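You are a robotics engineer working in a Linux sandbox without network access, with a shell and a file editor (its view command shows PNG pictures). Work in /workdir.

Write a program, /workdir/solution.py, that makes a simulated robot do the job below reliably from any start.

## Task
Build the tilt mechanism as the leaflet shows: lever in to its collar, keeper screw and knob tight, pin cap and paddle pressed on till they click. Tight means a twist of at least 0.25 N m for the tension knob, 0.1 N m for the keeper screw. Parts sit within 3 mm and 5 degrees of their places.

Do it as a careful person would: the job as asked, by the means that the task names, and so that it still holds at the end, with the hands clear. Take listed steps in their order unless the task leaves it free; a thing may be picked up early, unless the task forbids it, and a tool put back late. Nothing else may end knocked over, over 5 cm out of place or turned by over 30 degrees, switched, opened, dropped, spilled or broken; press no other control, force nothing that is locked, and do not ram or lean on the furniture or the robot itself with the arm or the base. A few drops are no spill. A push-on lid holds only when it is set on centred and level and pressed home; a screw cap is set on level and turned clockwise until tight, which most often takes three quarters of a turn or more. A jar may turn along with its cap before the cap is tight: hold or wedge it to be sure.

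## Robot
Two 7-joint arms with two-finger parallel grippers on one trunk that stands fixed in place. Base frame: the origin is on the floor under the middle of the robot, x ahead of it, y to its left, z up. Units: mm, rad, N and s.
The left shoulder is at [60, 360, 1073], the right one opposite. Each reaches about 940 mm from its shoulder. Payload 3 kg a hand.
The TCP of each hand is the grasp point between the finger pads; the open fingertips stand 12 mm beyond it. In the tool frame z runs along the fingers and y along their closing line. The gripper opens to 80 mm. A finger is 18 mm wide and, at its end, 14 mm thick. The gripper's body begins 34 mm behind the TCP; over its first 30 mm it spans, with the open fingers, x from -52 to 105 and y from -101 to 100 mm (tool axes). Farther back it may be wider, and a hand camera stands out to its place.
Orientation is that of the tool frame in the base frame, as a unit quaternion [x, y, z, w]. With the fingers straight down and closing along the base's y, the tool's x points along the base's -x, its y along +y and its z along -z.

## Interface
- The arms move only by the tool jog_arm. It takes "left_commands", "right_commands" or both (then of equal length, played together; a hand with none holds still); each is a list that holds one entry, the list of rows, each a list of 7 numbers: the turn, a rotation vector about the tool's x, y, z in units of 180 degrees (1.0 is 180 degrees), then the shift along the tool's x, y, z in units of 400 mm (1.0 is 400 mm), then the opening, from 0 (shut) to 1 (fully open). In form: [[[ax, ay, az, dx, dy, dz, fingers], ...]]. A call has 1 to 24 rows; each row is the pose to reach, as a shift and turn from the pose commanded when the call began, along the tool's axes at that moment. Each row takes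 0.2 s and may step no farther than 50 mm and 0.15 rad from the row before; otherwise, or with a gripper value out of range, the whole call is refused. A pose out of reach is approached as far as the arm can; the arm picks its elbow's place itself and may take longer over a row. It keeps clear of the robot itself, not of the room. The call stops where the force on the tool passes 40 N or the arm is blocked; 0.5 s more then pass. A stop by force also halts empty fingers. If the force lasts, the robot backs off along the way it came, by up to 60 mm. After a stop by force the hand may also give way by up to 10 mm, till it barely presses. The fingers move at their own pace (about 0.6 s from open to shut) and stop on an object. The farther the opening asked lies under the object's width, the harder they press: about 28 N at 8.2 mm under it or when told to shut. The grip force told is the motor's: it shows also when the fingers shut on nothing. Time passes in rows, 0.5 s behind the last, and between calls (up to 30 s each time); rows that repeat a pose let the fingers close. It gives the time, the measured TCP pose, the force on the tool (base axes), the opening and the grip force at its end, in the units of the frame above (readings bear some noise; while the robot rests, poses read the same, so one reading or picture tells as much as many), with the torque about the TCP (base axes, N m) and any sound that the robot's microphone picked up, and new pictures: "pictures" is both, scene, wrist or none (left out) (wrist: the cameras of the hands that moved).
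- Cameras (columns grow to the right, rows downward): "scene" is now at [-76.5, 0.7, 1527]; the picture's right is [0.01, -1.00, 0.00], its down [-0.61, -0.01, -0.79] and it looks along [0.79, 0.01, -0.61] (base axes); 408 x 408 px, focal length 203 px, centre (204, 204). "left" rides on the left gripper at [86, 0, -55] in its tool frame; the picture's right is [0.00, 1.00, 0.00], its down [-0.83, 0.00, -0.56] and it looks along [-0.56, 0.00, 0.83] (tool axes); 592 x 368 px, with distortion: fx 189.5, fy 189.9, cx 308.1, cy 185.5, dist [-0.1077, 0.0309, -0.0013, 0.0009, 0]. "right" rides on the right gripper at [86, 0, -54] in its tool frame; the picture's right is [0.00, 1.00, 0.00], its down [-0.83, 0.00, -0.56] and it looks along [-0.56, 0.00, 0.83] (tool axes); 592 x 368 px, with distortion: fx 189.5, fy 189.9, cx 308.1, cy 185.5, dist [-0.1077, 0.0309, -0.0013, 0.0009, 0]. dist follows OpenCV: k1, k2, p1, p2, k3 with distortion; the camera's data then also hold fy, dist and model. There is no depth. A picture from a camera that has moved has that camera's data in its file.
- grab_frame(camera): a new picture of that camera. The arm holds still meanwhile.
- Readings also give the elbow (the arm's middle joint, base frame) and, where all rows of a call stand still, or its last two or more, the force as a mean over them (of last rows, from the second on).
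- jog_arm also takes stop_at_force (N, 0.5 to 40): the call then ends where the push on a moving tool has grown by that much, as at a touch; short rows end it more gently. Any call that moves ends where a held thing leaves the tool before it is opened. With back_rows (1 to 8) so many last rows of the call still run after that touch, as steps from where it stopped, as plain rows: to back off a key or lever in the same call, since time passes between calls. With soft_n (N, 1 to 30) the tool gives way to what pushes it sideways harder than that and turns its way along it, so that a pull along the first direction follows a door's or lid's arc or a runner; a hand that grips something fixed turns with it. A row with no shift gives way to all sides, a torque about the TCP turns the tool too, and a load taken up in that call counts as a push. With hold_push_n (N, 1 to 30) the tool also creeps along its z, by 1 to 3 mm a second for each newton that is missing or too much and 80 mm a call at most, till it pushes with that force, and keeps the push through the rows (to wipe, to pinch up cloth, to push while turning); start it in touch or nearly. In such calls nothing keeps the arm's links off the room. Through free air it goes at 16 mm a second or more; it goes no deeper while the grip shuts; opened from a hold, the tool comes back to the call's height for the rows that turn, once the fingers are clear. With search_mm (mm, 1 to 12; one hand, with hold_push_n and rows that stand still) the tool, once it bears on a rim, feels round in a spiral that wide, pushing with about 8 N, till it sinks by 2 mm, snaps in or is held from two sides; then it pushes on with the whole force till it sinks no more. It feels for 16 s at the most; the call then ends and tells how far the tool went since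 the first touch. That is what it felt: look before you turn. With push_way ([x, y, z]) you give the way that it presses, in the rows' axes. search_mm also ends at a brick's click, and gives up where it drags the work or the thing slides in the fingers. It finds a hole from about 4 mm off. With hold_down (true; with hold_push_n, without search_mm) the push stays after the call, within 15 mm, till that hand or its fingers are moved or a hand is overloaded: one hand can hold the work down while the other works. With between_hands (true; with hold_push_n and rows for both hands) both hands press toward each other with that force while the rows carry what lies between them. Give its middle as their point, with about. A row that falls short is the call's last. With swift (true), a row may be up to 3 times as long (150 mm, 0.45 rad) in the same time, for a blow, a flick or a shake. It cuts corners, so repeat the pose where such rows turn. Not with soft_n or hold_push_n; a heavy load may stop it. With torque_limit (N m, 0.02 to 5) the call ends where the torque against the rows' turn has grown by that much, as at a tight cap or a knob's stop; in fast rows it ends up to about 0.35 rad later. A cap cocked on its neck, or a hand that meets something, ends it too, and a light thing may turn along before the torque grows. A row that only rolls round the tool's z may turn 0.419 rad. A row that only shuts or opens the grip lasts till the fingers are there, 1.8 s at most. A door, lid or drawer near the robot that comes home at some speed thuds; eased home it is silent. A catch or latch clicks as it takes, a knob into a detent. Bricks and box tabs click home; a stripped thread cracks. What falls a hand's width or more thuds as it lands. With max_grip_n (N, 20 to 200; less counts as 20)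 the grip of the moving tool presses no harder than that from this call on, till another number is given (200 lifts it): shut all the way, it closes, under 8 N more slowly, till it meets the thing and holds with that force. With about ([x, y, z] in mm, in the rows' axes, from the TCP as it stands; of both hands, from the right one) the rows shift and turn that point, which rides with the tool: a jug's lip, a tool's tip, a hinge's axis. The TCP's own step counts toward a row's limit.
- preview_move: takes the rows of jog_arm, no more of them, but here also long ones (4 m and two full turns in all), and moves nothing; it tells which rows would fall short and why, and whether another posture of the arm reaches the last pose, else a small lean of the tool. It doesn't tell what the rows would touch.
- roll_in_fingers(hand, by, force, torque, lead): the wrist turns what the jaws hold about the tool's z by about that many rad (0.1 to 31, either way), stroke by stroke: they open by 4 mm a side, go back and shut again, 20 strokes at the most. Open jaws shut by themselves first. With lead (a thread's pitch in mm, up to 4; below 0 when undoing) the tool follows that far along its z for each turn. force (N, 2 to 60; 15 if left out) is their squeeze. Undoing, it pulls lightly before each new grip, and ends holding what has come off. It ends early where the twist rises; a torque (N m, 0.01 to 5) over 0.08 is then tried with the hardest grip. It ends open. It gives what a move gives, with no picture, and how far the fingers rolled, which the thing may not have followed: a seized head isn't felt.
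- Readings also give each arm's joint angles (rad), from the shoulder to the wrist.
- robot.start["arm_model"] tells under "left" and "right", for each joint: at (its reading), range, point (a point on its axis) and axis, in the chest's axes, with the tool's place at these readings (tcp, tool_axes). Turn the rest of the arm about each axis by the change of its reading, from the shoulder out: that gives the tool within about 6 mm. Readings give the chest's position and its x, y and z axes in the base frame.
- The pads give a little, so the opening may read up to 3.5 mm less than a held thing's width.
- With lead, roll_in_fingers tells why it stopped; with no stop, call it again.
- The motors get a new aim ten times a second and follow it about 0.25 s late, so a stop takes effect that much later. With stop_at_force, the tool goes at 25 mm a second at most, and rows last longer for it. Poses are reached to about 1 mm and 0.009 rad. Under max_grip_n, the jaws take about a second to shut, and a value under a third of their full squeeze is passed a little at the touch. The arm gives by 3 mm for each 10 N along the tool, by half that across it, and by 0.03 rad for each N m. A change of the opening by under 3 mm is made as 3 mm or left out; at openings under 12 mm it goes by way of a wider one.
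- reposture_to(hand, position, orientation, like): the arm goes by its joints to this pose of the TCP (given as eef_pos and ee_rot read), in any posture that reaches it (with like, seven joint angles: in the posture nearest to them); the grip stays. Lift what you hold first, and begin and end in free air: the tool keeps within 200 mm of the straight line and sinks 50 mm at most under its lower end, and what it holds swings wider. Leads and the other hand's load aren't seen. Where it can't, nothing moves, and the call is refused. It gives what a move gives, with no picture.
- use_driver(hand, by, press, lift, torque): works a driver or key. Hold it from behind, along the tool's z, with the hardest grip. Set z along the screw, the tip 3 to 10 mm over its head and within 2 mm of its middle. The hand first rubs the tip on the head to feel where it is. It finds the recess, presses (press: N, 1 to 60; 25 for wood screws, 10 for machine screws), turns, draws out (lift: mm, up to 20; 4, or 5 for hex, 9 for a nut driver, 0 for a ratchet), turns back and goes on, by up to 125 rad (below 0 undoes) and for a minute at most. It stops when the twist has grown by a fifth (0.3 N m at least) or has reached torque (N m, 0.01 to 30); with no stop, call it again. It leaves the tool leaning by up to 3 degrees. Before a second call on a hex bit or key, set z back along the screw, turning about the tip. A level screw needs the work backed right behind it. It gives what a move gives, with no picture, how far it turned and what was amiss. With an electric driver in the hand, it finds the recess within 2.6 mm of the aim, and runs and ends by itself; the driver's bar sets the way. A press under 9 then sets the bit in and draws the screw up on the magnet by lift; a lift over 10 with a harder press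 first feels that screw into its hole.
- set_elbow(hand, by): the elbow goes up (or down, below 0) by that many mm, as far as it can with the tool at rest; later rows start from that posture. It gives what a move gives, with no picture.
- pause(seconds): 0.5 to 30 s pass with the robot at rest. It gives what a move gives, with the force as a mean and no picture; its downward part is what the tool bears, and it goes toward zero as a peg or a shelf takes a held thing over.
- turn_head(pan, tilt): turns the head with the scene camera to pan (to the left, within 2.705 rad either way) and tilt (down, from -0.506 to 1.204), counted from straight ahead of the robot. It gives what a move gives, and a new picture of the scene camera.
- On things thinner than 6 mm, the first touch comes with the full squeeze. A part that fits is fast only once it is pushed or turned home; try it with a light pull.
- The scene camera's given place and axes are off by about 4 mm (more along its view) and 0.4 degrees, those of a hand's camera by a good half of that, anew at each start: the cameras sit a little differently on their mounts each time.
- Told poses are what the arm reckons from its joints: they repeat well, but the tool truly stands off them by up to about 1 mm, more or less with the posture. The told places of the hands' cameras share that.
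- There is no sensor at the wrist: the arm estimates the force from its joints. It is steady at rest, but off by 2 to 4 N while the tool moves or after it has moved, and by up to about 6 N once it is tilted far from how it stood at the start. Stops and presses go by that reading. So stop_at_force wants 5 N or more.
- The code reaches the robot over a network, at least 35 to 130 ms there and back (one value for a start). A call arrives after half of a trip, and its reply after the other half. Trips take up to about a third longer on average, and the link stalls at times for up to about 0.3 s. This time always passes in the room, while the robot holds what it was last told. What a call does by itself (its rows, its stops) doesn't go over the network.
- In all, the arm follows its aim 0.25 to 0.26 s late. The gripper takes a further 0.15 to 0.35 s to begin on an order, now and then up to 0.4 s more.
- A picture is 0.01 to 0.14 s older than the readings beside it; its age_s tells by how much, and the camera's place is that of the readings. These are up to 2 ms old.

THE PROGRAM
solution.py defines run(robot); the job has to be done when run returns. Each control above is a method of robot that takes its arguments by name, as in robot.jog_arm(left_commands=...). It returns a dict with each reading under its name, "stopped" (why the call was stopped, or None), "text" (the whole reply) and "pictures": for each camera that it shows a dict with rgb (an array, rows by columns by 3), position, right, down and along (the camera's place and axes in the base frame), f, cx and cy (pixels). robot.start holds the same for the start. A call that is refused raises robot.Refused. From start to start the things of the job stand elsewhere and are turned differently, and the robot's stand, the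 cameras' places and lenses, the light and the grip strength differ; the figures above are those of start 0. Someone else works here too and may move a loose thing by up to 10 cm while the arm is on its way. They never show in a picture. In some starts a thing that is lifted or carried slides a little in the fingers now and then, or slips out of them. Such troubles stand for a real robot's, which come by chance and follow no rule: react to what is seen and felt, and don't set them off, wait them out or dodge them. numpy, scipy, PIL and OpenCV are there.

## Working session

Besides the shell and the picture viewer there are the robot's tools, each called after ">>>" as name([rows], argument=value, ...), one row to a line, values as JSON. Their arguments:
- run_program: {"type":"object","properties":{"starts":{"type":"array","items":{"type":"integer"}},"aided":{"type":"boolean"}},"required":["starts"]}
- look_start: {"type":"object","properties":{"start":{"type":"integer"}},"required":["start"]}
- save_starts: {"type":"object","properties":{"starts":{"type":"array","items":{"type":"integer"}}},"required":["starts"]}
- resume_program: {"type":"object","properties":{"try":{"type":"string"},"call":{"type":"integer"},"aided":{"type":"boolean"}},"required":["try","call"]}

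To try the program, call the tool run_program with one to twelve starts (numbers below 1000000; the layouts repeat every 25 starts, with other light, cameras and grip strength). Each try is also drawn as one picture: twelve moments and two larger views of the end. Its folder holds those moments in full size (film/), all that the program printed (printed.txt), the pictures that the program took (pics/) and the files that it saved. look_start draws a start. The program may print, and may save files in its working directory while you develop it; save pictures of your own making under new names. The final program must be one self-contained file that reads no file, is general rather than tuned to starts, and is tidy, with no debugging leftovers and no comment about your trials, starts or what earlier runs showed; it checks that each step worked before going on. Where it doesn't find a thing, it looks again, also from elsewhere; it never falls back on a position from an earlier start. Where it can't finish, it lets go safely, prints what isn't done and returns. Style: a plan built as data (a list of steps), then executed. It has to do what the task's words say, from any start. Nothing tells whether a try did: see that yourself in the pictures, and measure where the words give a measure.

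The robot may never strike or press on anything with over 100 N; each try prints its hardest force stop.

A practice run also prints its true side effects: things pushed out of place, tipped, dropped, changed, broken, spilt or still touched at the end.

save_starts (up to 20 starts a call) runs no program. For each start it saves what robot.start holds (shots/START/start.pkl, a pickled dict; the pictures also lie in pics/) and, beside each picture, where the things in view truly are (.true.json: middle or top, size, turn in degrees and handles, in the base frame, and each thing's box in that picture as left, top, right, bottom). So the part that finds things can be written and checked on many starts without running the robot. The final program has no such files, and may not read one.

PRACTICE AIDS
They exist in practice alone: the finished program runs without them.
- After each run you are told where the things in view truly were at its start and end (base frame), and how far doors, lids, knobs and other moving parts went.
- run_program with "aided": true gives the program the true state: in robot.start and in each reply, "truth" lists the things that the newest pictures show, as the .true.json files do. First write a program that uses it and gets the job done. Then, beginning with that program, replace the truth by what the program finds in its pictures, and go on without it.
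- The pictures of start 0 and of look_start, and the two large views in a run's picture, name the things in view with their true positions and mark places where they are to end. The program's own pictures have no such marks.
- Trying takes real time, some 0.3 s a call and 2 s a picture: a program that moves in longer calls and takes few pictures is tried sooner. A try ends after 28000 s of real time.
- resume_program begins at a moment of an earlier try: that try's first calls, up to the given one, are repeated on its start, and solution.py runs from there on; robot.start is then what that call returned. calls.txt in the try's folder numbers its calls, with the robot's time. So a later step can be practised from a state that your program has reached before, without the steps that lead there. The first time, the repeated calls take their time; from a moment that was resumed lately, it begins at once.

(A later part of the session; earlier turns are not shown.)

```bash
cd /workdir; cat src/b_models.py src/b_parts.py
```

```text
def plate_shape():
    """x runs toward the stud, y to the side of the pin's head, z up from the foot."""
    s = Shape(4).box((-125, 125), (-88, 88), (0, 18)).box((-112.5, 112.5), (-58.4, 45.1), (18, 20.8), edges=False)
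    half = [(83.7, 45.1), (83.7, 80.3), (112.5, 80.3), (112.5, -80.3), (83.7, -80.3), (83.7, -58.4)]
    s.loop([(x, y, 20.5) for x, y in half + [(-x, y) for x, y in half[::-1]]])
    for side in (1, -1):
        s.prism([(-98.2, 20.5), (39.7, 20.5), (39.7, 32), (21.7, 65), (-62.5, 65), (-98.2, 28)],
                *sorted((30.2 * side, 33 * side)), axes=(0, 2, 1))
        for y in (30.2 * side, 33 * side):
            s.ring((PIVOT[0], y, PIVOT[1]), Y, 4.6).ring((LEVER_HOLE[0], y, LEVER_HOLE[1]), Y, 4.3)
        s.ring((98.4, 67.2 * side, 23), Z, 6.6).ring((-98.4, 67.2 * side, 23), Z, 6.6)
    s.rod(20.5, 31.3, 3.1, at=(PEG, 0)).rod(20.5, 82, 3.8, at=(STUD, 0))
    for y in ((-57.6, -54.2), (-36.8, -33.3)):
        s.box((-87.3, -63.4), y, (55.7, 58))
    return s.box((-87.3, -63.4), (-57.6, -33.3), (20.5, 55.7)).ring((*SCREW_HOLE, 55.7), Z, 2.7)


def housing_shape():
    s = Shape(3).box((-75, 8.4), (-28.8, 28.8), (0, 50.7)).box((8.4, 74.8), (-24.4, 24.4), (0, 3.6))
    s.rod(50.7, 77.2, 19.5, at=(SOCKET, 0)).ring((SOCKET, 0, 77.2), Z, 15.2).ring((51.2, 0, 5.5), Z, 10.3)
    for y in (-28.8, 28.8):
        s.ring((-9.4, y, 22.3), Y, 4.3).ring((-61.5, y, 31), Y, 4.3)
    return s


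def keeper_shape():
    s = Shape(2).box((-26.2, -0.9), (-7.6, 7.6), (18, 40.3)).box((-0.9, 25.9), (-7.6, 7.6), (18, 20.5))
    s.box((-26.2, -18.5), (-7.6, 7.6), (0, 18)).box((-9.2, -0.9), (-7.6, 7.6), (0, 18))
    return s.ring((15.9, 0, 20.5), Z, 3)


def paddle_shape():
    outline = [(-9, 24), (9, 24), (21.3, 41), (21.3, 70.5), (15, 77), (-15, 77), (-21.3, 70.5), (-21.3, 41)]
    return Shape(3).prism(outline, -7.7, 7.7, axes=(1, 2, 0)).rod(0, 24, 7.5)


def gripper_shape(opening):
    """In the tool's frame; all but the fingers is drawn a little too large."""
    s = Shape().prism([(-21, -32), (21, -32), (34, -72), (34, -122), (-34, -122), (-34, -72)], -106, 106, (0, 2, 1), False)
    for side in (1, -1):
        y = lambda d: side * (opening / 2 + d)
        s.box((-9.2, 9.2), sorted((y(0), y(14))), (-5, 12.4), False)
        s.prism([(y(8), -5), (y(14), -5), (y(26), -24), (y(26), -34), (y(10), -34)], -10.5, 10.5, (1, 2, 0), False)
    s.box((-55, -25), (-27, 27), (-86, -34), False).box((20, 78), (-83, -20), (-150, -103), False)
    s.prism([(73, -56), (93, -42), (117, -66), (100, -86), (30, -104), (30, -83)], -22, 22, (0, 2, 1), False)
    return s.rod(-290, -100, 50, edges=False)


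def board_shape():
    """The parts board with its cradles and its label; z is 0 on its top."""
    s = Shape(10).loop([(-175, -450, 0), (175, -450, 0), (175, 450, 0), (-175, 450, 0)])
    for x, half, places, top in ((-134, 10, (295, 340), 15), (-139, 10, (-110, -265), 15),
                                 (-78, 21, (-155,), 30), (-78, 31, (-248, -316), 30)):
        for y in places:
            s.box((x - half, x + half), (y - 6, y + 6), (0, top), False)
    s.box((-155, -125), (-405, -375), (0, 16), False).rod(0, 7, 10, at=(-5, 325), edges=False)
    return s.box((-174, -154), (314, 444), (-2, -1), False)


def surroundings_shape():
    """The room that the leaflet and the cloth take up behind the board."""
    s = Shape().prism([(190, -9), (400, -9), (400, 300), (365, 300)], -230, 230, (0, 2, 1), False)
    return s.box((60, 300), (480, 700), (-9, 80), False)


def pad_marks(opening):
    """The edges between the dark pads and the fingers, as the hand's own camera sees them."""
    s = Shape(1.5)
    for side in (1, -1):
        inner, outer = side * (opening / 2 + 2), side * (opening / 2 + 9)
        s.line((9.6, inner, 8), (9.6, outer, 8)).line((9.6, outer, 7), (9.6, outer, -4.8))
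        s.line((8.6, outer, -5.85), (-8.6, outer, -5.85)).line((-9.6, outer - side, -5.85), (-9.6, inner + side, -5.85))
    return s


# Places on the plate and in the housing.
PEG, STUD, SOCKET = -20.3, 65.4, -35.5
PIVOT, LEVER_HOLE, SCREW_HOLE = (5.8, 43), (-46.2, 52), (-75.3, -45.5)

# Round parts have their z along their axis and their origin at the end that goes in first.
SHAPES = {
    "board": board_shape(),
    "surroundings": surroundings_shape(),
    "plate": plate_shape(),
    "stop": Shape(2).rod(0, 14, 11).ring((0, 0, 14), Z, 4.3),
    "housing": housing_shape(),
    "pin": Shape(2).turned((0, 2.3), (4, 3.9), (78, 3.9), (78, 7.9), (91.5, 7.9)),
    "cap": Shape(1.5).turned((0, 8.4), (15.2, 8.4), (16.7, 7)),
    "spring": Shape(2.5).rod(0, 39.2, 17).ring((0, 0, 39.2), Z, 13.1),
    "sleeve": Shape(3).rod(0, 37, 23).ring((0, 0, 37), Z, 18.5),
    "washer": Shape(2).rod(0, 4.8, 17.1).ring((0, 0, 4.8), Z, 5.3),
    "knob": Shape(3).turned((0, 16), (4, 16), (4, 24.3), (9, 26.7), (37, 26.7), (42, 24.3)),
    "lever": Shape(3).turned((0, 2.4), (5, 3.8), (74, 3.8), (74, 8.7), (77.3, 8.7), (77.3, 3.8), (220, 3.8)),
    "keeper": keeper_shape(),
    "screw": Shape(1).turned((0, 2.35), (11.7, 2.35), (11.7, 4.8), (14.5, 4.8), (15.6, 3.7)),
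    "paddle": paddle_shape(),
    "gas lift": Shape(4).turned((0, 12), (25, 13.9), (85, 13.9), (85, 24.4), (200, 24.4)),
    "screwdriver": Shape(3).turned((0, 1.2), (4, 2.3), (103.5, 2.3), (103.5, 10.3), (107.5, 12.7), (126.5, 12.5), (152, 16),
                                   (195.5, 16.8), (204, 10)).ring((0, 0, 126.5), Z, 12.6).ring((0, 0, 191.5), Z, 16.8),
}

SHAPES["screwdriver"].corners[:, 0] *= 0.8  # its handle is flatter than it is wide

SEATS = {
    "stop": shift(PEG, 0, 21),
    "housing": shift(14.8, 0, 21),
    "pin": frame(Y, (PIVOT[0], -45, PIVOT[1])),
    "cap": frame(-Y, (PIVOT[0], -33.3, PIVOT[1])),
    "spring": shift(STUD, 0, 25),
    "sleeve": shift(STUD, 0, 25),
    "washer": shift(STUD, 0, 65),
    "knob": shift(STUD, 0, 70),
    "lever": frame(-Y, (LEVER_HOLE[0], 41, LEVER_HOLE[1])),
    "keeper": shift(SCREW_HOLE[0] + 15.9, SCREW_HOLE[1], 37.7) @ turn(Z, 180),
    "screw": shift(*SCREW_HOLE, 46.5),
    "paddle": frame(-Y, (LEVER_HOLE[0], -157.3, LEVER_HOLE[1])),
    "gas lift": shift(14.8 + SOCKET, 0, 72),
}

BOARD, TABLE = 749.0, 740.0
WORK = shift(-55, 55, 0) @ turn(Z, -10)  # here the plate has all its feet on the board, and both hands reach all round it


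# ---------------------------------------------------------------- the parts: how they look, lie, are held and go in

@dataclass(eq=False)
class Grip:
    pose: np.ndarray  # the tool in the part's frame
    width: float
    cost: float = 0
    rough: bool = False  # good only for moving the part to a better place
    doubt: float = 0  # how much narrower than width the part may turn out between the fingers
    play: float = 12  # how much wider the fingers stand as they come down
    squeeze: float = 0  # the opening asked to hold the part
    hand: str = None  # the only hand that may use it


@dataclass
class Part:
    hand: str
    paints: list  # colours, each with the range of z that has it
    rests: list  # how it may lie: the slope of its z and its spin about it; the proper way comes first
    spin: float  # it is the same when turned about its z by this much
    grips: list
    way: list = ()  # the shifts from its seat through which it goes in
    home: float = 3  # how far short of the way's last point it may stop
    plain: float = 0.3  # the least share of its edges that shows when it is in its seat
    cradle: np.ndarray = None  # where the board keeps it
    pace: float = 2  # its step into the seat, in mm a row
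    push: float = 9  # the force at which it counts as held up on its way in
    stray: tuple = (1, 1, 0)  # how far it may be off along the seat's axes when it is held up

    @cached_property
    def turns(self):
        return np.array([turn(Z, degrees) for degrees in np.arange(0, 360, self.spin)])


def grips(z, width, pitches, spins=(0,), at=(0, 0), x=0, back=0, cost=0, **kind):
    """Grips across a part at the height z, the first pitch and spin being the best. Pitch 0 is from its top."""
    return [Grip(shift(*at, z) @ turn(Z, spin) @ turn(Y, pitch) @ DOWN @ shift(x, 0, -back), width,
                 cost + 0.7 * i + 0.1 * j, **kind) for i, pitch in enumerate(pitches) for j, spin in enumerate(spins)]


def any_way(name, closing, width, centres, backs=(9,), xs=(0,)):
    """Rough grips from all round a closing line; of each kind of value the first is the best."""
    hand, cloud = gripper_shape(width + 7), SHAPES[name].cloud
    found = [Grip(shift(centre) @ swing(Y, sign * unit(closing)) @ turn(Y, pitch) @ DOWN @ shift(x, 0, -back), width, AWKWARD + i + j + k, True, 2, 7)
             for (i, centre), (j, back), (k, x) in itertools.product(*map(enumerate, (centres, backs, xs)))
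             for sign in (1, -1)[:1 + (PARTS[name].spin == 360)] for pitch in range(0, 360, 15)]
    return [grip for grip in found if hand.distance(apply(inv(grip.pose), cloud)).min() > 1]


def along(*heights):
    return np.outer(heights, Z)


def straight(start, end=0):
    return [(0, 0, start), (0, 0, end)]


def lowest(name, pose):
    return apply(pose, SHAPES[name].corners)[:, 2].min()


def grounded(name, pose, height):
    return shift(0, 0, height - lowest(name, pose)) @ pose


def resting(name, slope, spin):
    """The pose of a part that lies on a floor at the origin."""
    pose = turn(Y, 90 - slope) @ turn(Z, spin)
    return grounded(name, shift(-apply(pose, SHAPES[name].middle)) @ pose, 0)


DRIVER = "screwdriver"
AWKWARD = 7  # grips of this cost are the last resort
UPRIGHT, LYING, INVERTED, SIDES = (90, 0), (0, 0), (-90, 0), [(0, 90), (0, -90), (0, 180)]
DARK, GREY = [("dark", 0, 999)], [("grey", 0, 999)]
SOFT = {"squeeze": 18.8, "doubt": 2}
TUMBLED = (45, -45, 60, -60, 90, -90, 135, -135)

# In the order in which they are looked for: what is easy to tell comes first.
PARTS = {
    "plate": Part("left", [("dark", 19, 21)], [UPRIGHT], 360,
                  grips(55, 66, (0, -12, 12, -24, 24), (0, 180), at=(-5, 0))),
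    "gas lift": Part("right", [("grey", 0, 85), ("dark", 85, 200)], [LYING], 7.5,
                     grips(128, 49, (90, -90)) + grips(137, 49, (90, -90), cost=1.5), straight(36), 8, cradle=frame(-Y, (-78, -140, 28))),
    "housing": Part("left", DARK, [UPRIGHT, *SIDES, INVERTED, (-49, 0), (-38, 180)], 360,
                    grips(66, 39, (0,), (90, 270, 75, 105, 255, 285), at=(SOCKET, 0))
                    + grips(68, 39, (-15, -28, 15), (90, 270), at=(SOCKET, 0), cost=1)
                    + grips(68, 39, (0, -15, -28), (45, 135, 225, 315, 0, 180), at=(SOCKET, 0), cost=2, rough=True)
                    + grips(69, 39, TUMBLED[:4], (90, 270), at=(SOCKET, 0), cost=4), straight(68), plain=0.17),
    DRIVER: Part("right", [("red", 104, 126), ("dark", 126, 192)], [(4, 0)], 7.5,
                 grips(149, 33, (-107, -100), back=8, hand="right")
                 + grips(180, 33, (60, 50), back=8, hand="left") + grips(180, 33, (-60, -50), (180,), back=8, hand="left")),
    "paddle": Part("right", DARK, [LYING, (0, 90)], 180,
                   grips(12, 15, (90, 75), (0, 5, -5, 7, -7), back=9)
                   + grips(55, 42.6, (90, -90, 75, -75), back=8, cost=2, rough=True), straight(30), 12, 0.2),
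    "lever": Part("right", DARK, [(-2, 0)], 7.5, grips(118, 7.6, (90, 75), back=6.5) + grips(118, 7.6, (90, -90), back=9.5, cost=2),
                  straight(86), 2, 0.4, stray=(2.8, 1.6, 0), cradle=frame(-Y, (-139, -80, 14))),
    "pin": Part("left", GREY, [(3, 0)], 15, grips(85, 15.8, (-50, -60, -70), x=-5.7, back=8.7)
                + grips(50, 7.8, (-90, 90), back=8, cost=2, rough=True), straight(90), 4, 0.35, stray=(2, 1.4, 0), cradle=frame(Y, (-134, 275.3, 14))),
    "washer": Part("left", GREY, [UPRIGHT], 15, grips(11, 34.2, (0,)) + grips(13.4, 34.2, (0,), cost=2), straight(24), 6,
                   cradle=shift(-5, 325, 7)),
    "stop": Part("left", [("red", 0, 99)], [UPRIGHT, LYING], 7.5,
                 grips(15, 22, (0,), **SOFT) + grips(16.3, 22, (-15, -28, 15), cost=1, rough=True, **SOFT)
                 + grips(7, 22, (60, -60, 90), back=7, cost=3, rough=True, **SOFT), straight(50), 8),
    "cap": Part("right", [("orange", 0, 99)], [UPRIGHT, LYING, INVERTED], 15,
                grips(17, 16.8, (-28,)) + grips(16.5, 16.8, (0, -15, 15), cost=1, rough=True)
                + grips(11, 16.8, (-75, -60), back=9, cost=3) + grips(9, 16.8, (60, 90), back=9, cost=4, rough=True)
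                + grips(-0.3, 16.8, (152, -152, 160, -160), cost=4, rough=True), straight(22), 6, 0.36),
    "keeper": Part("right", GREY, [UPRIGHT, *SIDES, INVERTED, (56, 0), (-54, 0)], 360,
                   grips(38, 25.3, (-10, -20, -30), (-90,), at=(-13.5, 0)) + grips(38, 25.3, (10, 20), (90,), at=(-13.5, 0), cost=2)
                   + grips(36, 15.2, (0, -20, 20), (0, 180), at=(-13.5, 0), cost=2, rough=True)
                   + grips(33, 25.3, (-60, 60, -90, 90), (-90, 90), at=(-13.5, 0), back=9, cost=4, rough=True),
                   [(0, 1.5, 26), (0, 1.5, 9), (0, 0, 6), (0, 0, 0)], 2.6, 0.4, pace=1.2),
    "sleeve": Part("left", GREY, [UPRIGHT, LYING], 15,
                   grips(36, 46, (0, -15, -28, 15)) + grips(26, 46, TUMBLED, back=6, cost=3), straight(64), 8),
    "spring": Part("left", GREY, [UPRIGHT, LYING], 15,
                   grips(36, 34, (0, -15, -28, 15)) + grips(28, 34, TUMBLED, back=4, cost=3), straight(64), 2.5),
    "knob": Part("left", DARK, [UPRIGHT, LYING, INVERTED], 15,
                 grips(32, 52.5, (0,), doubt=2) + grips(34, 52.5, (-15, -28, 15), cost=1, rough=True, doubt=2)
                 + grips(28, 52.5, TUMBLED, back=7, cost=3, rough=True, doubt=2), straight(20, 10), 2.5, 0.13),
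    "screw": Part("right", [("speck", 0, 99)], [(14, 0), INVERTED], 15,
                  grips(13.4, 9.6, (76,), x=5.5, back=8.3)
                  + [grip for x in (0, 5, -5) for grip in grips(5, 4.7, (155, 180, 205), x=x, back=6.5, cost=2 + abs(x), rough=True)],
                  [(0.5, 0, 17), (0.5, 0, 10), (0, 0, 7.5)], 2, pace=0.8, push=6),
}

# For parts that have fallen awkwardly: the closing line, the width, and where the pads may lie.
ASIDE = (0, 5, -5)
for part_name, *pinch in [
        ("gas lift", Y, 49, along(124, 108, 140), (2, 8)),
        ("housing", Y, 57.6, [(-30, 0, 30), (-30, 0, 14), (-30, 0, 42), (-55, 0, 30), (-6, 0, 30)], (2, 10)),
        ("housing", X, 39, [(SOCKET, 0, 68)], (4, 9)),
        ("housing", Z, 50.7, [(-4, 0, 25.3), (-4, 18, 25.3), (-4, -18, 25.3)], (4,)),
        (DRIVER, Y, 33, along(149, 175, 125), (8, 3)),
        ("paddle", Y, 15, along(12)),
        ("paddle", Y, 42.6, along(55)),
        ("paddle", X, 15.4, along(55, 68, 12), (2, 10)),
        ("lever", Y, 7.6, along(118, 95, 145, 60, 170, 35), (9.5,), ASIDE),
        ("pin", Y, 7.8, along(60, 40, 20), (9.5,), ASIDE),
        ("pin", Y, 15.8, along(85), (9,), ASIDE),
        ("stop", Y, 22, along(7, 11), (9,), ASIDE),
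        ("cap", Y, 16.8, along(9, 13, 4), (9,), ASIDE),
        ("keeper", Y, 15.2, [(-13.5, 0, 30)], (4, 10), ASIDE),
        ("keeper", X, 25.3, [(-13.5, 0, 33)], (9,), ASIDE),
        ("sleeve", Y, 46, along(26, 10), (4, 9)),
        ("spring", Y, 34, along(28, 11), (4, 9)),
        ("knob", Y, 52.5, along(28, 14), (4, 9)),
        ("screw", Y, 9.6, along(13.4), (9.6,), ASIDE)]:
    PARTS[part_name].grips += any_way(part_name, *pinch)
```

```bash
cd /workdir; cat src/g_moves.py src/f_sight.py
```

```text
# ---------------------------------------------------------------- choosing grips, picking up and setting down

@dataclass(eq=False)
class Place:
    """Where a part is taken or let go."""
    pose: np.ndarray
    shifts: np.ndarray  # from that pose to where the part comes from, in the base frame
    play: float  # how much wider than the part the fingers stand
    leans: tuple = (0,)  # how far the part may lean when it is let go, as shares of the angle at which it would fall over
    scoops: list = field(default_factory=list)  # further grips for the part as it lies here
    rated: dict = field(default_factory=dict)


@dataclass
class Move:
    cost: float
    hand: Hand
    name: str
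    grip: Grip
    source: np.ndarray  # the part's pose, turned as the grip wants it
    target: Place


def on_floor(pose):
    return Place(pose, np.outer((0, 20, 50), Z), 12)


def in_seat(bench, name):
    seat, way = bench.seat(name), np.array(PARTS[name].way, float)
    return Place(seat, np.linspace(way[-1], way[0], 3) @ seat[:3, :3].T, 8)


def slid(tool, step):
    """The tool moved by as much of the step as lets the open fingers slide past what is between them."""
    return shift(step - tool[:3, 1] * (tool[:3, 1] @ step)) @ tool


def leaning(name, pose, grip, share):
    """The part tipped so that the hand stands more upright, by a share of the angle at which it would fall over."""
    corners, middle = apply(pose, SHAPES[name].corners), apply(pose, SHAPES[name].middle)
    side, feet = unit((pose @ grip.pose)[:3, 2] * (1, 1, 0) + 1e-6 * X), corners[corners[:, 2] < corners[:, 2].min() + 1]
    edge = feet[(feet @ side).argmax()]
    degrees = share * np.clip(np.degrees(np.arctan2((edge - middle) @ side, middle[2] - edge[2])), 0, 56)
    return grounded(name, about(pose, edge, turn(np.cross(Z, side), degrees)), edge[2] + 0.22 * degrees)


def access(bench, hand, name, grip, place, cloud):
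    """The cost of having a part in the grip at the place, and its pose there with the best of its turns."""
    if (hand, grip) not in place.rated:
        turned = [place.pose @ spin for spin in PARTS[name].turns]
        for share in place.leans:
            poses = [leaning(name, pose, grip, share) if share else pose for pose in turned]
            ways = [[slid(pose @ grip.pose, step) for step in place.shifts] for pose in poses]
            ways = [[way[0], way[0] @ shift(0, 0, -40), *way[1:]] for way in ways]
            slant = [grip.rough * 2 * (1 + way[0][2, 2] + 2 * abs(way[0][2, 1])) for way in ways]
            best, cost = bench.rate(hand, ways, grip.width + min(place.play, grip.play), cloud, slant)
            place.rated[hand, grip] = cost + 4 * share, None if best is None else poses[best]
            if best is not None:
                break
    return place.rated[hand, grip]


def from_above(name, grip, place):
    """Whether the hand would come anywhere near from above."""
    return ((place.pose[2, :3] @ PARTS[name].turns[:, :3, :3]) @ grip.pose[:3, 2]).min() < 0.8 * place.leans[-1] - 0.2


def transfer(bench, hands, name, source, target, rough, cloud):
    """The cheapest move of a part from one place to another, or None."""
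    best, same_side_up = None, (source.pose[2, :3] @ PARTS[name].turns[:, :3, :3] @ target.pose[2, :3]).max() > 0.8
    for grip, hand in itertools.product(sorted(PARTS[name].grips + source.scoops * int(same_side_up), key=lambda g: g.cost), hands):
        if best and best.cost < grip.cost + 1.5:
            break
        if grip.hand not in (None, hand.name):
            continue
        if grip.rough and not (rough and from_above(name, grip, source) and from_above(name, grip, target)):
            continue
        cost = grip.cost
        for place in sorted((source, target), key=lambda p: -len(p.rated)):
            cost += access(bench, hand, name, grip, place, cloud)[0] if cost < np.inf else 0
        if cost < (best.cost if best else np.inf):
            best = Move(cost, hand, name, grip, source.rated[hand, grip][1], target)
    return best


def scoops(bench, name, cloud):
    """Rough grips on a small part from whichever side has room; it may turn as the fingers close."""
    pose, shape, hand, found = bench.poses[name], SHAPES[name], bench.left, []
    corners, cloud = apply(pose, shape.corners), cloud[norm(cloud - pose[:3, 3]) < 330]
    centre = (corners.min(0) + corners.max(0)) / 2
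    for yaw, pitch, x in itertools.product(range(0, 360, 15), (0, -15, 15, -30, 30, -45), (0, 4, -4, 7, -7)):
        tool = turn(Z, yaw) @ turn(Y, pitch) @ DOWN
        across = (corners - centre) @ tool[:3, 1]
        width = np.ptp(across)
        tool = shift(centre) @ tool @ shift(x, (across.min() + across.max()) / 2, -9.6)
        rise = max(1 - bench.headroom(hand.shape(width + 8), tool), 0)
        tool = shift(0, 0, rise) @ tool
        room = min(gap(hand.shape(width + 8), shift(0, 0, up) @ tool, cloud) for up in (0, 20))
        if rise < 0.15 * np.ptp(corners[:, 2]) and room > 1 and hand.shape(width + 8).distance(apply(inv(tool), corners)).min() > 1:
            cost = 2 + abs(pitch) / 15 + abs(x) / 4 + 2 * width / shape.size.min() + 4 / (room + 1)
            found.append(Grip(inv(pose) @ tool, width, cost, True, width - shape.size.min() / 2, 8 + 4 * (room > 4)))
    return sorted(found, key=lambda grip: grip.cost)[:80]


def free_spots(bench, name):
    """Spots that are free and away from the work; roomy, near ones on the side of the part's hand come first."""
    spots = apply(bench.board, list(itertools.product(range(-150, 61, 10), range(-550, 551, 10), [0])))
    spots[:, 2] = floor(bench.board, spots)
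    radius = np.ptp(apply(resting(name, *PARTS[name].rests[0]), SHAPES[name].corners), axis=0)[:2].min() / 2
    room = np.minimum(cKDTree(bench.points(name)[:, :2]).query(spots[:, :2])[0], np.abs(beyond(bench.board, spots)) + 15) - radius
    across = np.maximum(-bench.hand_for(name).side * spots[:, 1] + spots[:, 0] - 760, 0)
    merit = np.minimum(room, 70) - 0.08 * norm(spots - bench.middle(name)) - 0.5 * across
    merit[(room < 24) | (norm(spots - (bench.board @ WORK)[:3, 3]) < 190 + radius)] = -np.inf
    for _ in range(6):
        if merit.max() > -np.inf:
            spot = spots[merit.argmax()]
            merit[norm(spots - spot) < 60] = -np.inf
            yield spot


def free_poses(bench, name, spot, rests):
    """The poses in which a part can lie at the spot."""
    shape, cloud = SHAPES[name], bench.points(name)
    for rest in rests:
        for yaw in range(0, 1 if PARTS[name].spin < 180 and abs(rest[0]) == 90 else 360, 30):
            pose = shift(spot) @ turn(Z, yaw) @ resting(name, *rest)
            if gap(shape, pose, cloud) > 15 and np.ptp(floor(bench.board, apply(pose, shape.corners), -4)) == 0:
                yield pose


def routes(bench, name, source, onward, poses, cloud):
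    """Yields the cheapest first move of the routes that stop over at one, two, three of the poses; None where there is none."""
    own, stations, goals, rough = bench.hand_for(name), [on_floor(pose) for pose in poses], [(onward, 0)], False
    while True:
        reached = {}
        for station, (goal, rest) in itertools.product(stations, goals):
            move = station not in reached and transfer(bench, [own], name, station, goal or station, rough, cloud)
            if move:
                reached[station] = move.cost + rest
        goals = [(replace(station, leans=(0, 0.5, 0.8), rated={}), rest) for station, rest in sorted(reached.items(), key=lambda r: r[1])]
        moves = ((transfer(bench, [own, own.other], name, source, goal, True, cloud), rest) for goal, rest in goals)
        moves = itertools.islice((replace(move, cost=move.cost + rest) for move, rest in moves if move), 6)
        yield min(moves, key=lambda move: move.cost, default=None)
        stations, rough = [station for station in stations if station not in reached], True


def stopover(bench, name, onward, cloud):
    """The first of the fewest moves after which a part's own hand can take it to the onward place; or None."""
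    source = replace(on_floor(bench.poses[name]), scoops=scoops(bench, name, cloud) if SHAPES[name].size.max() < 60 else [])
    for place, hands, rough in [(source, bench.hands, True)] + [(onward, [bench.hand_for(name)], False)] * bool(onward):
        if not transfer(bench, hands, name, place, place, rough, cloud):
            return None
    proper, others = ([routes(bench, name, source, onward, free_poses(bench, name, spot, rests), cloud) for spot in free_spots(bench, name)]
                      for rests in (PARTS[name].rests[:1], PARTS[name].rests))
    return next(filter(None, map(next, proper + others[:3] * 3)), None)


def pick(bench, move):
    """Looks once more from right above, takes the part and lifts it."""
    hand, name, grip = move.hand, move.name, move.grip
    bench.park(hand.other)
    bench.travel(hand, slid(move.source @ grip.pose, 50 * Z), grip.width + grip.play)
    found = Evidence([hand.look()], bench.board, bench.things(name)).refit(name, move.source)
    if found.support < 0.1:
        hand.barred.append(move.source @ grip.pose)
        raise Trouble(f"the {name} is no longer where it was")
    bench.poses[name], tool = found.pose, found.pose @ grip.pose
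    bench.homes.setdefault(name, found.pose)
    hand.feel(slid(tool, 40 * Z), slid(tool, 8 * Z), step=5)
    hand.feel(tool)
    arrived = norm(hand.pose[:3, 3] - tool[:3, 3]) < 2.5
    if arrived:
        hand.fingers(grip.squeeze)
    if not (arrived and hand.bears(grip)):
        hand.barred.append(tool)
        hand.fingers(grip.width + grip.play)
        hand.feel(slid(hand.aim, 50 * Z), force=12, step=5)
        raise Trouble(f"the {hand.name} hand did not get hold of the {name}")
    x, _, z = (inv(tool) @ hand.pose)[:3, 3]
    hand.held, hand.move, hand.grip = name, replace(move, source=found.pose), replace(grip, pose=grip.pose @ shift(x, 0, z))
    del bench.poses[name]
    hand.line(shift(0, 0, 25) @ hand.aim, step=6)
    if not hand.bears(grip):
        raise Trouble(f"the {name} did not stay in the {hand.name} hand")


def approach(bench, hand, place):
    """Carries the load to where its way into the place begins; returns the turn that it has there."""
    cost, pose = access(bench, hand, hand.held, hand.move.grip, replace(place, rated={}), bench.cloud(hand))
    if cost == np.inf:
        raise Trouble(f"there is no room to place the {hand.held}")
    bench.travel(hand, shift(place.shifts[-1]) @ pose @ hand.grip.pose)
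    return inv(place.pose) @ pose


def let_go(hand):
    hand.fingers(hand.grip.width + min(hand.grip.play, 8))
    hand.held = hand.grip = None
    hand.feel(hand.aim @ shift(0, 0, -45), force=12, step=5)


def set_down(bench, hand, place):
    name = hand.held
    spin = approach(bench, hand, replace(place, shifts=place.shifts[:2]))
    check_load(bench, hand, hand.look())
    hand.feel(shift(0, 0, -4) @ place.pose @ spin @ hand.grip.pose, force=10 if name == "plate" else 5)
    bench.poses[name] = place.pose
    let_go(hand)


def movable(bench, *but):
    return [name for name in ("stop", "housing", "cap", "spring", "sleeve", "knob", "keeper", "screw", "paddle")
            if name in bench.poses and name not in but]


def direct_move(bench, name, target, hands, gone=()):
    """The move that takes a part straight to the target if the things named in gone were away, or None."""
    return transfer(bench, hands, name, on_floor(bench.poses[name]), replace(target, rated={}), False, bench.points(name, *gone))


def next_move(bench, name, target, hands, gone=()):
    """The move that takes a part to the target, else one that brings it to a better place first; or None."""
    loose = bench.points(name, "plate", "board", *bench.mounted, *gone)
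    if target and min(gap(SHAPES[name], shift(step) @ target.pose, loose) for step in target.shifts) < 2:
        return None
    direct = target and direct_move(bench, name, target, hands, gone)
    leans = PARTS[name].rests[0] == UPRIGHT and 6 < angle(bench.poses[name][:3, 2], Z) < 45
    if direct and not leans and direct.hand.failures(direct.source @ direct.grip.pose) < 2:
        return direct
    return stopover(bench, name, target and replace(target, rated={}), bench.points(name, *gone)) or direct


def in_the_way(bench, name, target, hands, waiting, planner):
    """The part without which, and without the nearer ones, the planner finds a move; or None."""
    ends = [bench.middle(name)] + ([target.pose[:3, 3]] if target else [])
    others = sorted(movable(bench, name, *waiting), key=lambda other: norm(bench.middle(other) - ends).min())[:4]
    return next((other for i, other in enumerate(others) if planner(bench, name, target, hands, others[:i + 1])), None)


def fetch(bench, name, target=None, waiting=()):
    """Takes a part in a grip that suits the target or, without one, some free place; returns the move.

    Where no grip does, the part or its neighbours are moved first.
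    """
    for _ in range(6):
        locate(bench, name)
        hands = bench.hands if name == "plate" else [bench.hand_for(name)]
        move, blocker = next_move(bench, name, target, hands), None
        if not move or (target and move.grip.cost >= AWKWARD):
            blocker = in_the_way(bench, name, target, hands, waiting, direct_move if move else next_move)
        if blocker and (not move or next_move(bench, blocker, None, ())):
            set_aside(bench, blocker, (name, *waiting))
            continue
        if not move:
            break
        pick(bench, move)
        if not target or move.target.pose is target.pose:
            return move
        set_down(bench, move.hand, move.target)
    raise Trouble(f"there is no way to take the {name}")


def set_aside(bench, name, waiting=()):
    move = fetch(bench, name, waiting=waiting)
    set_down(bench, move.hand, move.target)


# ---------------------------------------------------------------- looking

def view(bench, hand, points, distance, earlier=(), *unhidden, steep=False):
    """A picture of the points from a free side on which little hides them, and on which no earlier one was taken."""
    bench.park(hand.other)
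    target, points = (points.min(0) + points.max(0)) / 2, points[::len(points) // 40 + 1]
    blockers = [(shape, inv(pose)) for shape, pose in bench.things(*unhidden)]
    _, extents, axes = np.linalg.svd(points - points.mean(0))
    across = np.eye(3) - np.outer(axes[0], axes[0]) * (extents[0] > 3 * extents[1])  # a rod has to be seen from around it
    tools, costs = [], []
    for azimuth, tilt, farther in itertools.product(range(-120, 121, 20), (0, -11, -22, 12), (1, 1.17, 1.35)):
        tool = turn(Z, azimuth) @ turn(Y, tilt) @ DOWN
        camera = tool @ hand.lens
        eye = target - unit(camera[:3, 2] - 0.45 * steep * camera[:3, 1]) * distance * farther
        hidden = np.any([shape.hides(apply(back, points), apply(back, eye), 0) for shape, back in blockers], 0)
        repeats = sum(ramp(angle(across @ camera[:3, 2], across @ shot.camera[:3, 2]), 35, 15) for shot in earlier)
        tools.append(shift(eye - camera[:3, 3]) @ tool)
        costs.append(8 * hidden.mean() + 5 * repeats + abs(tilt) / 30 + 3 * (farther - 1) + apart(tools[-1], hand.aim) / 200)
    best, _ = bench.rate(hand, [[tool] for tool in tools], 80, bench.cloud(hand), costs, 15)
    if best is None:
        raise Trouble(f"the {hand.name} hand has no place to look from")
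    bench.travel(hand, tools[best], 80)
    return hand.look()


def views(bench, hand, name, pose, count, earlier=()):
    """Pictures of a part from several sides; the loose screw shows best from close above."""
    shots, steep = list(earlier), name == "screw" and name not in bench.mounted
    distance = 105 if steep else 125 + 0.45 * SHAPES[name].size.max()
    for _ in range(count):
        shots.append(view(bench, hand, apply(pose, SHAPES[name].cloud), distance, shots, name, steep=steep))
    return shots


def looker(bench, name, point):
    """The hand to look at a point with: the part's own, unless the point lies well on the other side."""
    hand = bench.hand_for(name)
    return hand if (point[1] - bench.board[1, 3]) * hand.side > -120 else hand.other


def levelled(bench, name, pose):
    """The pose set flat on the board or the table, if it is nearly so."""
    axis, middle = pose[:3, 2], apply(pose, SHAPES[name].middle)
    for slope, _ in PARTS[name].rests:
        level = unit(axis * (1, 1, 0) + 1e-6 * X) * np.cos(np.radians(slope)) + Z * np.sin(np.radians(slope))
        flat = about(pose, middle, swing(axis, level))
        for height in (BOARD, TABLE):
            if angle(axis, level) < 6 and abs(grounded(name, flat, height) - flat)[2, 3] < 2.5:
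                return grounded(name, flat, height)
    return pose


def either_way(name, pose):
    return [pose, pose @ shift(0, 0, SHAPES[name].size[2]) @ turn(X, 180)]


def collar_end(shots, pose):
    """The loose lever's pose, turned round if its shiny collar breaks the dark rod at the other end."""
    def contrast(end):
        tones = np.array([shot.sample(shot.tone, shot.project(apply(end, along(*range(63, 89))) + 5 * Z)) for shot in shots])
        return np.abs(tones[:, 7:-7] - (tones[:, :-14] + tones[:, 14:]) / 2).max(1).sum()

    return max(either_way("lever", pose), key=contrast)


def open_end(bench, shots, pose):
    """The loose cap's pose, turned over if its hole shows at the other end."""
    ends = either_way("cap", pose)
    facing = lambda shot, i: unit(ends[i][:3, 3] - shot.camera[:3, 3]) @ ends[i][:3, 2]
    while True:
        shot, i = max(itertools.product(shots, (0, 1)), key=lambda pair: facing(*pair))
        if facing(shot, i) > 0.45 or len(shots) > 4:
            return ends[i if find_ring(shot, ends[i], 6, 2)[0] > 0.3 else 1 - i]
        shots = views(bench, shot.hand, "cap", pose, 1, shots)


def confirm(bench, name, pose):
    """Looks closely at where a loose part is thought to be, and notes its pose if it is there."""
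    middle = apply(pose, SHAPES[name].middle)
    hand = looker(bench, name, middle)
    shots = views(bench, hand, name, pose, 3 if name == "screw" else 2)
    evidence = Evidence(shots, bench.board, bench.things(name))
    fits = [evidence.examine(name, pose)]
    if fits[0].support < 0.4:
        fits = distinct(name, fits + evidence.search(name, middle, 20 + 0.6 * SHAPES[name].size.max()))[:2]
        if fits[0].support > 0.08 and name not in ("screw", "plate"):  # one more view decides
            fits = evidence.improve(name, fits)
            shots = views(bench, hand, name, fits[0].pose, 1, shots)
            evidence = Evidence(shots, bench.board, bench.things(name))
            fits = evidence.improve(name, [evidence.examine(name, found.pose) for found in fits[:3]])
    found = fits[0]
    if found.support > 0.21:
        pose = open_end(bench, shots, found.pose) if name == "cap" else found.pose
        bench.poses[name] = levelled(bench, name, collar_end(shots, pose) if name == "lever" else pose)
        bench.missing.pop(name, None)
        bench.rivals.pop(name, None)
    return name in bench.poses


def locate(bench, name):
    """Makes sure where a loose part lies: looks where it was last seen, then around there, then all over the table."""
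    if name in bench.poses:
        bench.missing[name] = bench.poses.pop(name)
    last = bench.missing.get(name)
    if last is not None and any(confirm(bench, name, pose) for pose in [last, *bench.rivals.get(name, ())]):
        return
    start = apply(bench.board, (0, 400 * bench.hand_for(name).side, 0)) if last is None else apply(last, SHAPES[name].middle)
    centres = sorted(apply(bench.board, list(itertools.product((-120, 70), range(-450, 631, 180), [0]))), key=lambda c: norm(c - start))
    patch = np.array(list(itertools.product((-60, 0, 60), (-60, 0, 60), [5])))
    for centre in [start * (1, 1, 0) + BOARD * Z] + centres:
        shots = []
        for _ in range(2):
            shots.append(view(bench, looker(bench, name, centre), centre + patch, 200, shots))
        fits = Evidence(shots, bench.board, bench.things()).search(name, centre, 120 + SHAPES[name].size.max() / 2)
        for found in distinct(name, fits)[:2]:
            if found.support > 0.2 and confirm(bench, name, found.pose):
                return
    raise Trouble(f"the {name} is not to be found")


def distinct(name, fits):
    """The fits that are not at the place of a better one, best first."""
    fits = ranked(fits)
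    middles = [apply(found.pose, SHAPES[name].middle) for found in fits]
    return [found for i, found in enumerate(fits) if all(norm(middles[i] - other) > 20 for other in middles[:i])]


def fit_plate(bench, pose, shots, slack, reaches):
    """Fits the plate, with what is on it, near the pose."""
    blockers = bench.things("plate", *bench.mounted) + [(SHAPES[name], pose @ seat) for name, seat in bench.mounted.items()]
    found = fit(SHAPES["plate"], pose, shots, (slack, slack, 1, 0, 0, slack / 2), reaches, blockers, pose)
    found.pose = grounded("plate", found.pose, BOARD)
    return found


def sight_plate(bench, hand, shots=()):
    """Measures the plate anew; if it is not where it was, looks for it around there."""
    plate = bench.poses["plate"]
    shots = list(shots) or views(bench, hand, "plate", plate, 1)
    found = fit_plate(bench, plate, shots, 2, (4, 3, 2, 1.5))
    if found.support < 0.3:
        shots = views(bench, hand, "plate", plate, 2, shots)
        evidence = Evidence(shots, bench.board, bench.things("plate", *bench.mounted))
        poses = [plate] + [found.pose for found in evidence.search("plate", plate[:3, 3], 260)]
        found = max((fit_plate(bench, pose, shots, 6, (8, 6, 4, 3, 2, 1.5)) for pose in poses), key=lambda f: f.support)
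        if found.support < 0.22:
            raise Trouble("the plate is not to be found")
    bench.poses["plate"], bench.watcher = found.pose, hand


def check_load(bench, hand, shot):
    """Measures how the part lies in the fingers."""
    name = hand.held
    pose, blockers = bench.pose(name), bench.things(name)
    if name == "screw":
        contrast, centre = find_ring(shot, pose @ shift(0, 0, 14.6), 3.6, 5.2)
        pose = pose @ shift(centre * (contrast > 0 and norm(centre) < 2.6 and not hand.grip.rough))
    elif name == DRIVER:
        pose = fit(SHAPES[name], pose, [shot], (1, 0.3, 1.5, 0.3, 0.3, 0.1), (6, 4, 3, 2, 1.5), blockers, hand.pose).pose
    else:  # it may have slid down between the pads; too little of the cap shows to tell
        down = unit(hand.pose[:3, 1] * hand.pose[2, 1] - Z)
        fits = [fit(SHAPES[name], shift(slid * down) @ pose, [shot], (1, 0.1, 0.5, 0.2, 0.4, 0.2), blockers=blockers, axes=hand.pose)
                for slid in ((0,) if name == "cap" else (0, 3, 6, 9))]
        merits = [max(fits[0].support, 0.19), *(found.support * share for found, share in zip(fits[1:], (0.86, 0.76, 0.68)))]
        pose = fits[np.argmax(merits)].pose
    hand.grip = replace(hand.grip, pose=inv(pose) @ hand.pose)


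def seated(bench, name, shots):
    """The pose of a part if the shots show it where it was put on the plate, else None."""
    put = bench.pose(name)
    if name == "screw":  # it shows best by filling the dark hole in the keeper
        hole = bench.poses["plate"] @ shift(*SCREW_HOLE, 59.5)
        return put if max(find_ring(shot, hole, 5.5, 1.8)[0] for shot in shots) < 0.55 else None
    found = fit(SHAPES[name], put, shots, (2, 2, 2, 2, 2, 2), (5, 4, 3, 2, 1.5), bench.things(name))
    off = (apply(inv(put) @ found.pose, SHAPES[name].middle) - SHAPES[name].middle) / (3.5, 3.5, 6 if name == "cap" else 3.5)
    return found.pose if found.support > PARTS[name].plain and norm(off) < 1 and angle(found.pose[:3, 2], put[:3, 2]) < 9 else None


def check_seat(bench, hand, name):
    """Looks whether a part is where it was put on the plate, and returns its pose there; if not, it counts as loose."""
    shots = []
    for count in (1 + (name == "cap"), 1, 1):  # from one side, a cap that has fallen right down looks seated
        shots = views(bench, hand, name, bench.pose(name), count, shots)
        sight_plate(bench, hand, shots)
        pose = seated(bench, name, shots)
        if pose is not None:
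            return inv(bench.poses["plate"]) @ pose
    bench.poses[name] = bench.pose(name)
    del bench.mounted[name]
    raise Trouble(f"the {name} is not in its seat")


def survey(bench):
    """Looks over the table with both hands, and finds the board and the parts."""
    shots = []
    for hand, places in ((bench.left, ((630, 170), (740, 200), (750, 440), (630, 460))),
                         (bench.right, ((630, -70), (740, -100), (750, -340), (630, -360)))):
        hand.fingers(80)
        own = [hand.look()]
        for x, y in places:
            hand.line(shift(x, y, 925) @ turn(Y, 12 * (x > 700)) @ DOWN)
            own.append(hand.look())
        hand.line(parked(hand))
        find_pads(hand, own[:3])
        calibrate(hand, own)
        shots += own
    board = find_board(shots)
    if board.support < 0.15:
        raise Trouble("the parts board is not to be found")
    bench.poses = {"board": board.pose, "surroundings": board.pose}
    ground = apply(board.pose, list(itertools.product(range(-160, 161, 10), range(-430, 431, 10), [0])))
    for hand in bench.hands:
        colours = [shot.sample(shot.smooth, shot.project(ground[shot.sees(ground)])) for shot in shots if shot.hand is hand]
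        hand.wood = np.median(np.vstack(colours), 0)
    for least, name in itertools.product((0.33, 0.15), PARTS):
        if name not in bench.poses:
            found, *others = distinct(name, Evidence(shots, bench.board, bench.things()).search(name, bench.board[:3, 3], 999))
            if found.support > least:
                bench.poses[name] = levelled(bench, name, found.pose)
                bench.rivals[name] = [other.pose for other in others[:3] if other.support > 0.75 * found.support]
    for name in PARTS:
        if name not in bench.poses:
            with suppress(Trouble):  # it may yet show when its neighbours are gone
                locate(bench, name)


def calibrate_cameras(bench):
    for hand in bench.hands[::-1]:
        shots = views(bench, hand, "plate", bench.poses["plate"], 4)
        sight_plate(bench, hand, shots)
        bench.poses["plate"] = grounded("plate", calibrate(hand, shots, bench.poses["plate"]), BOARD)
```

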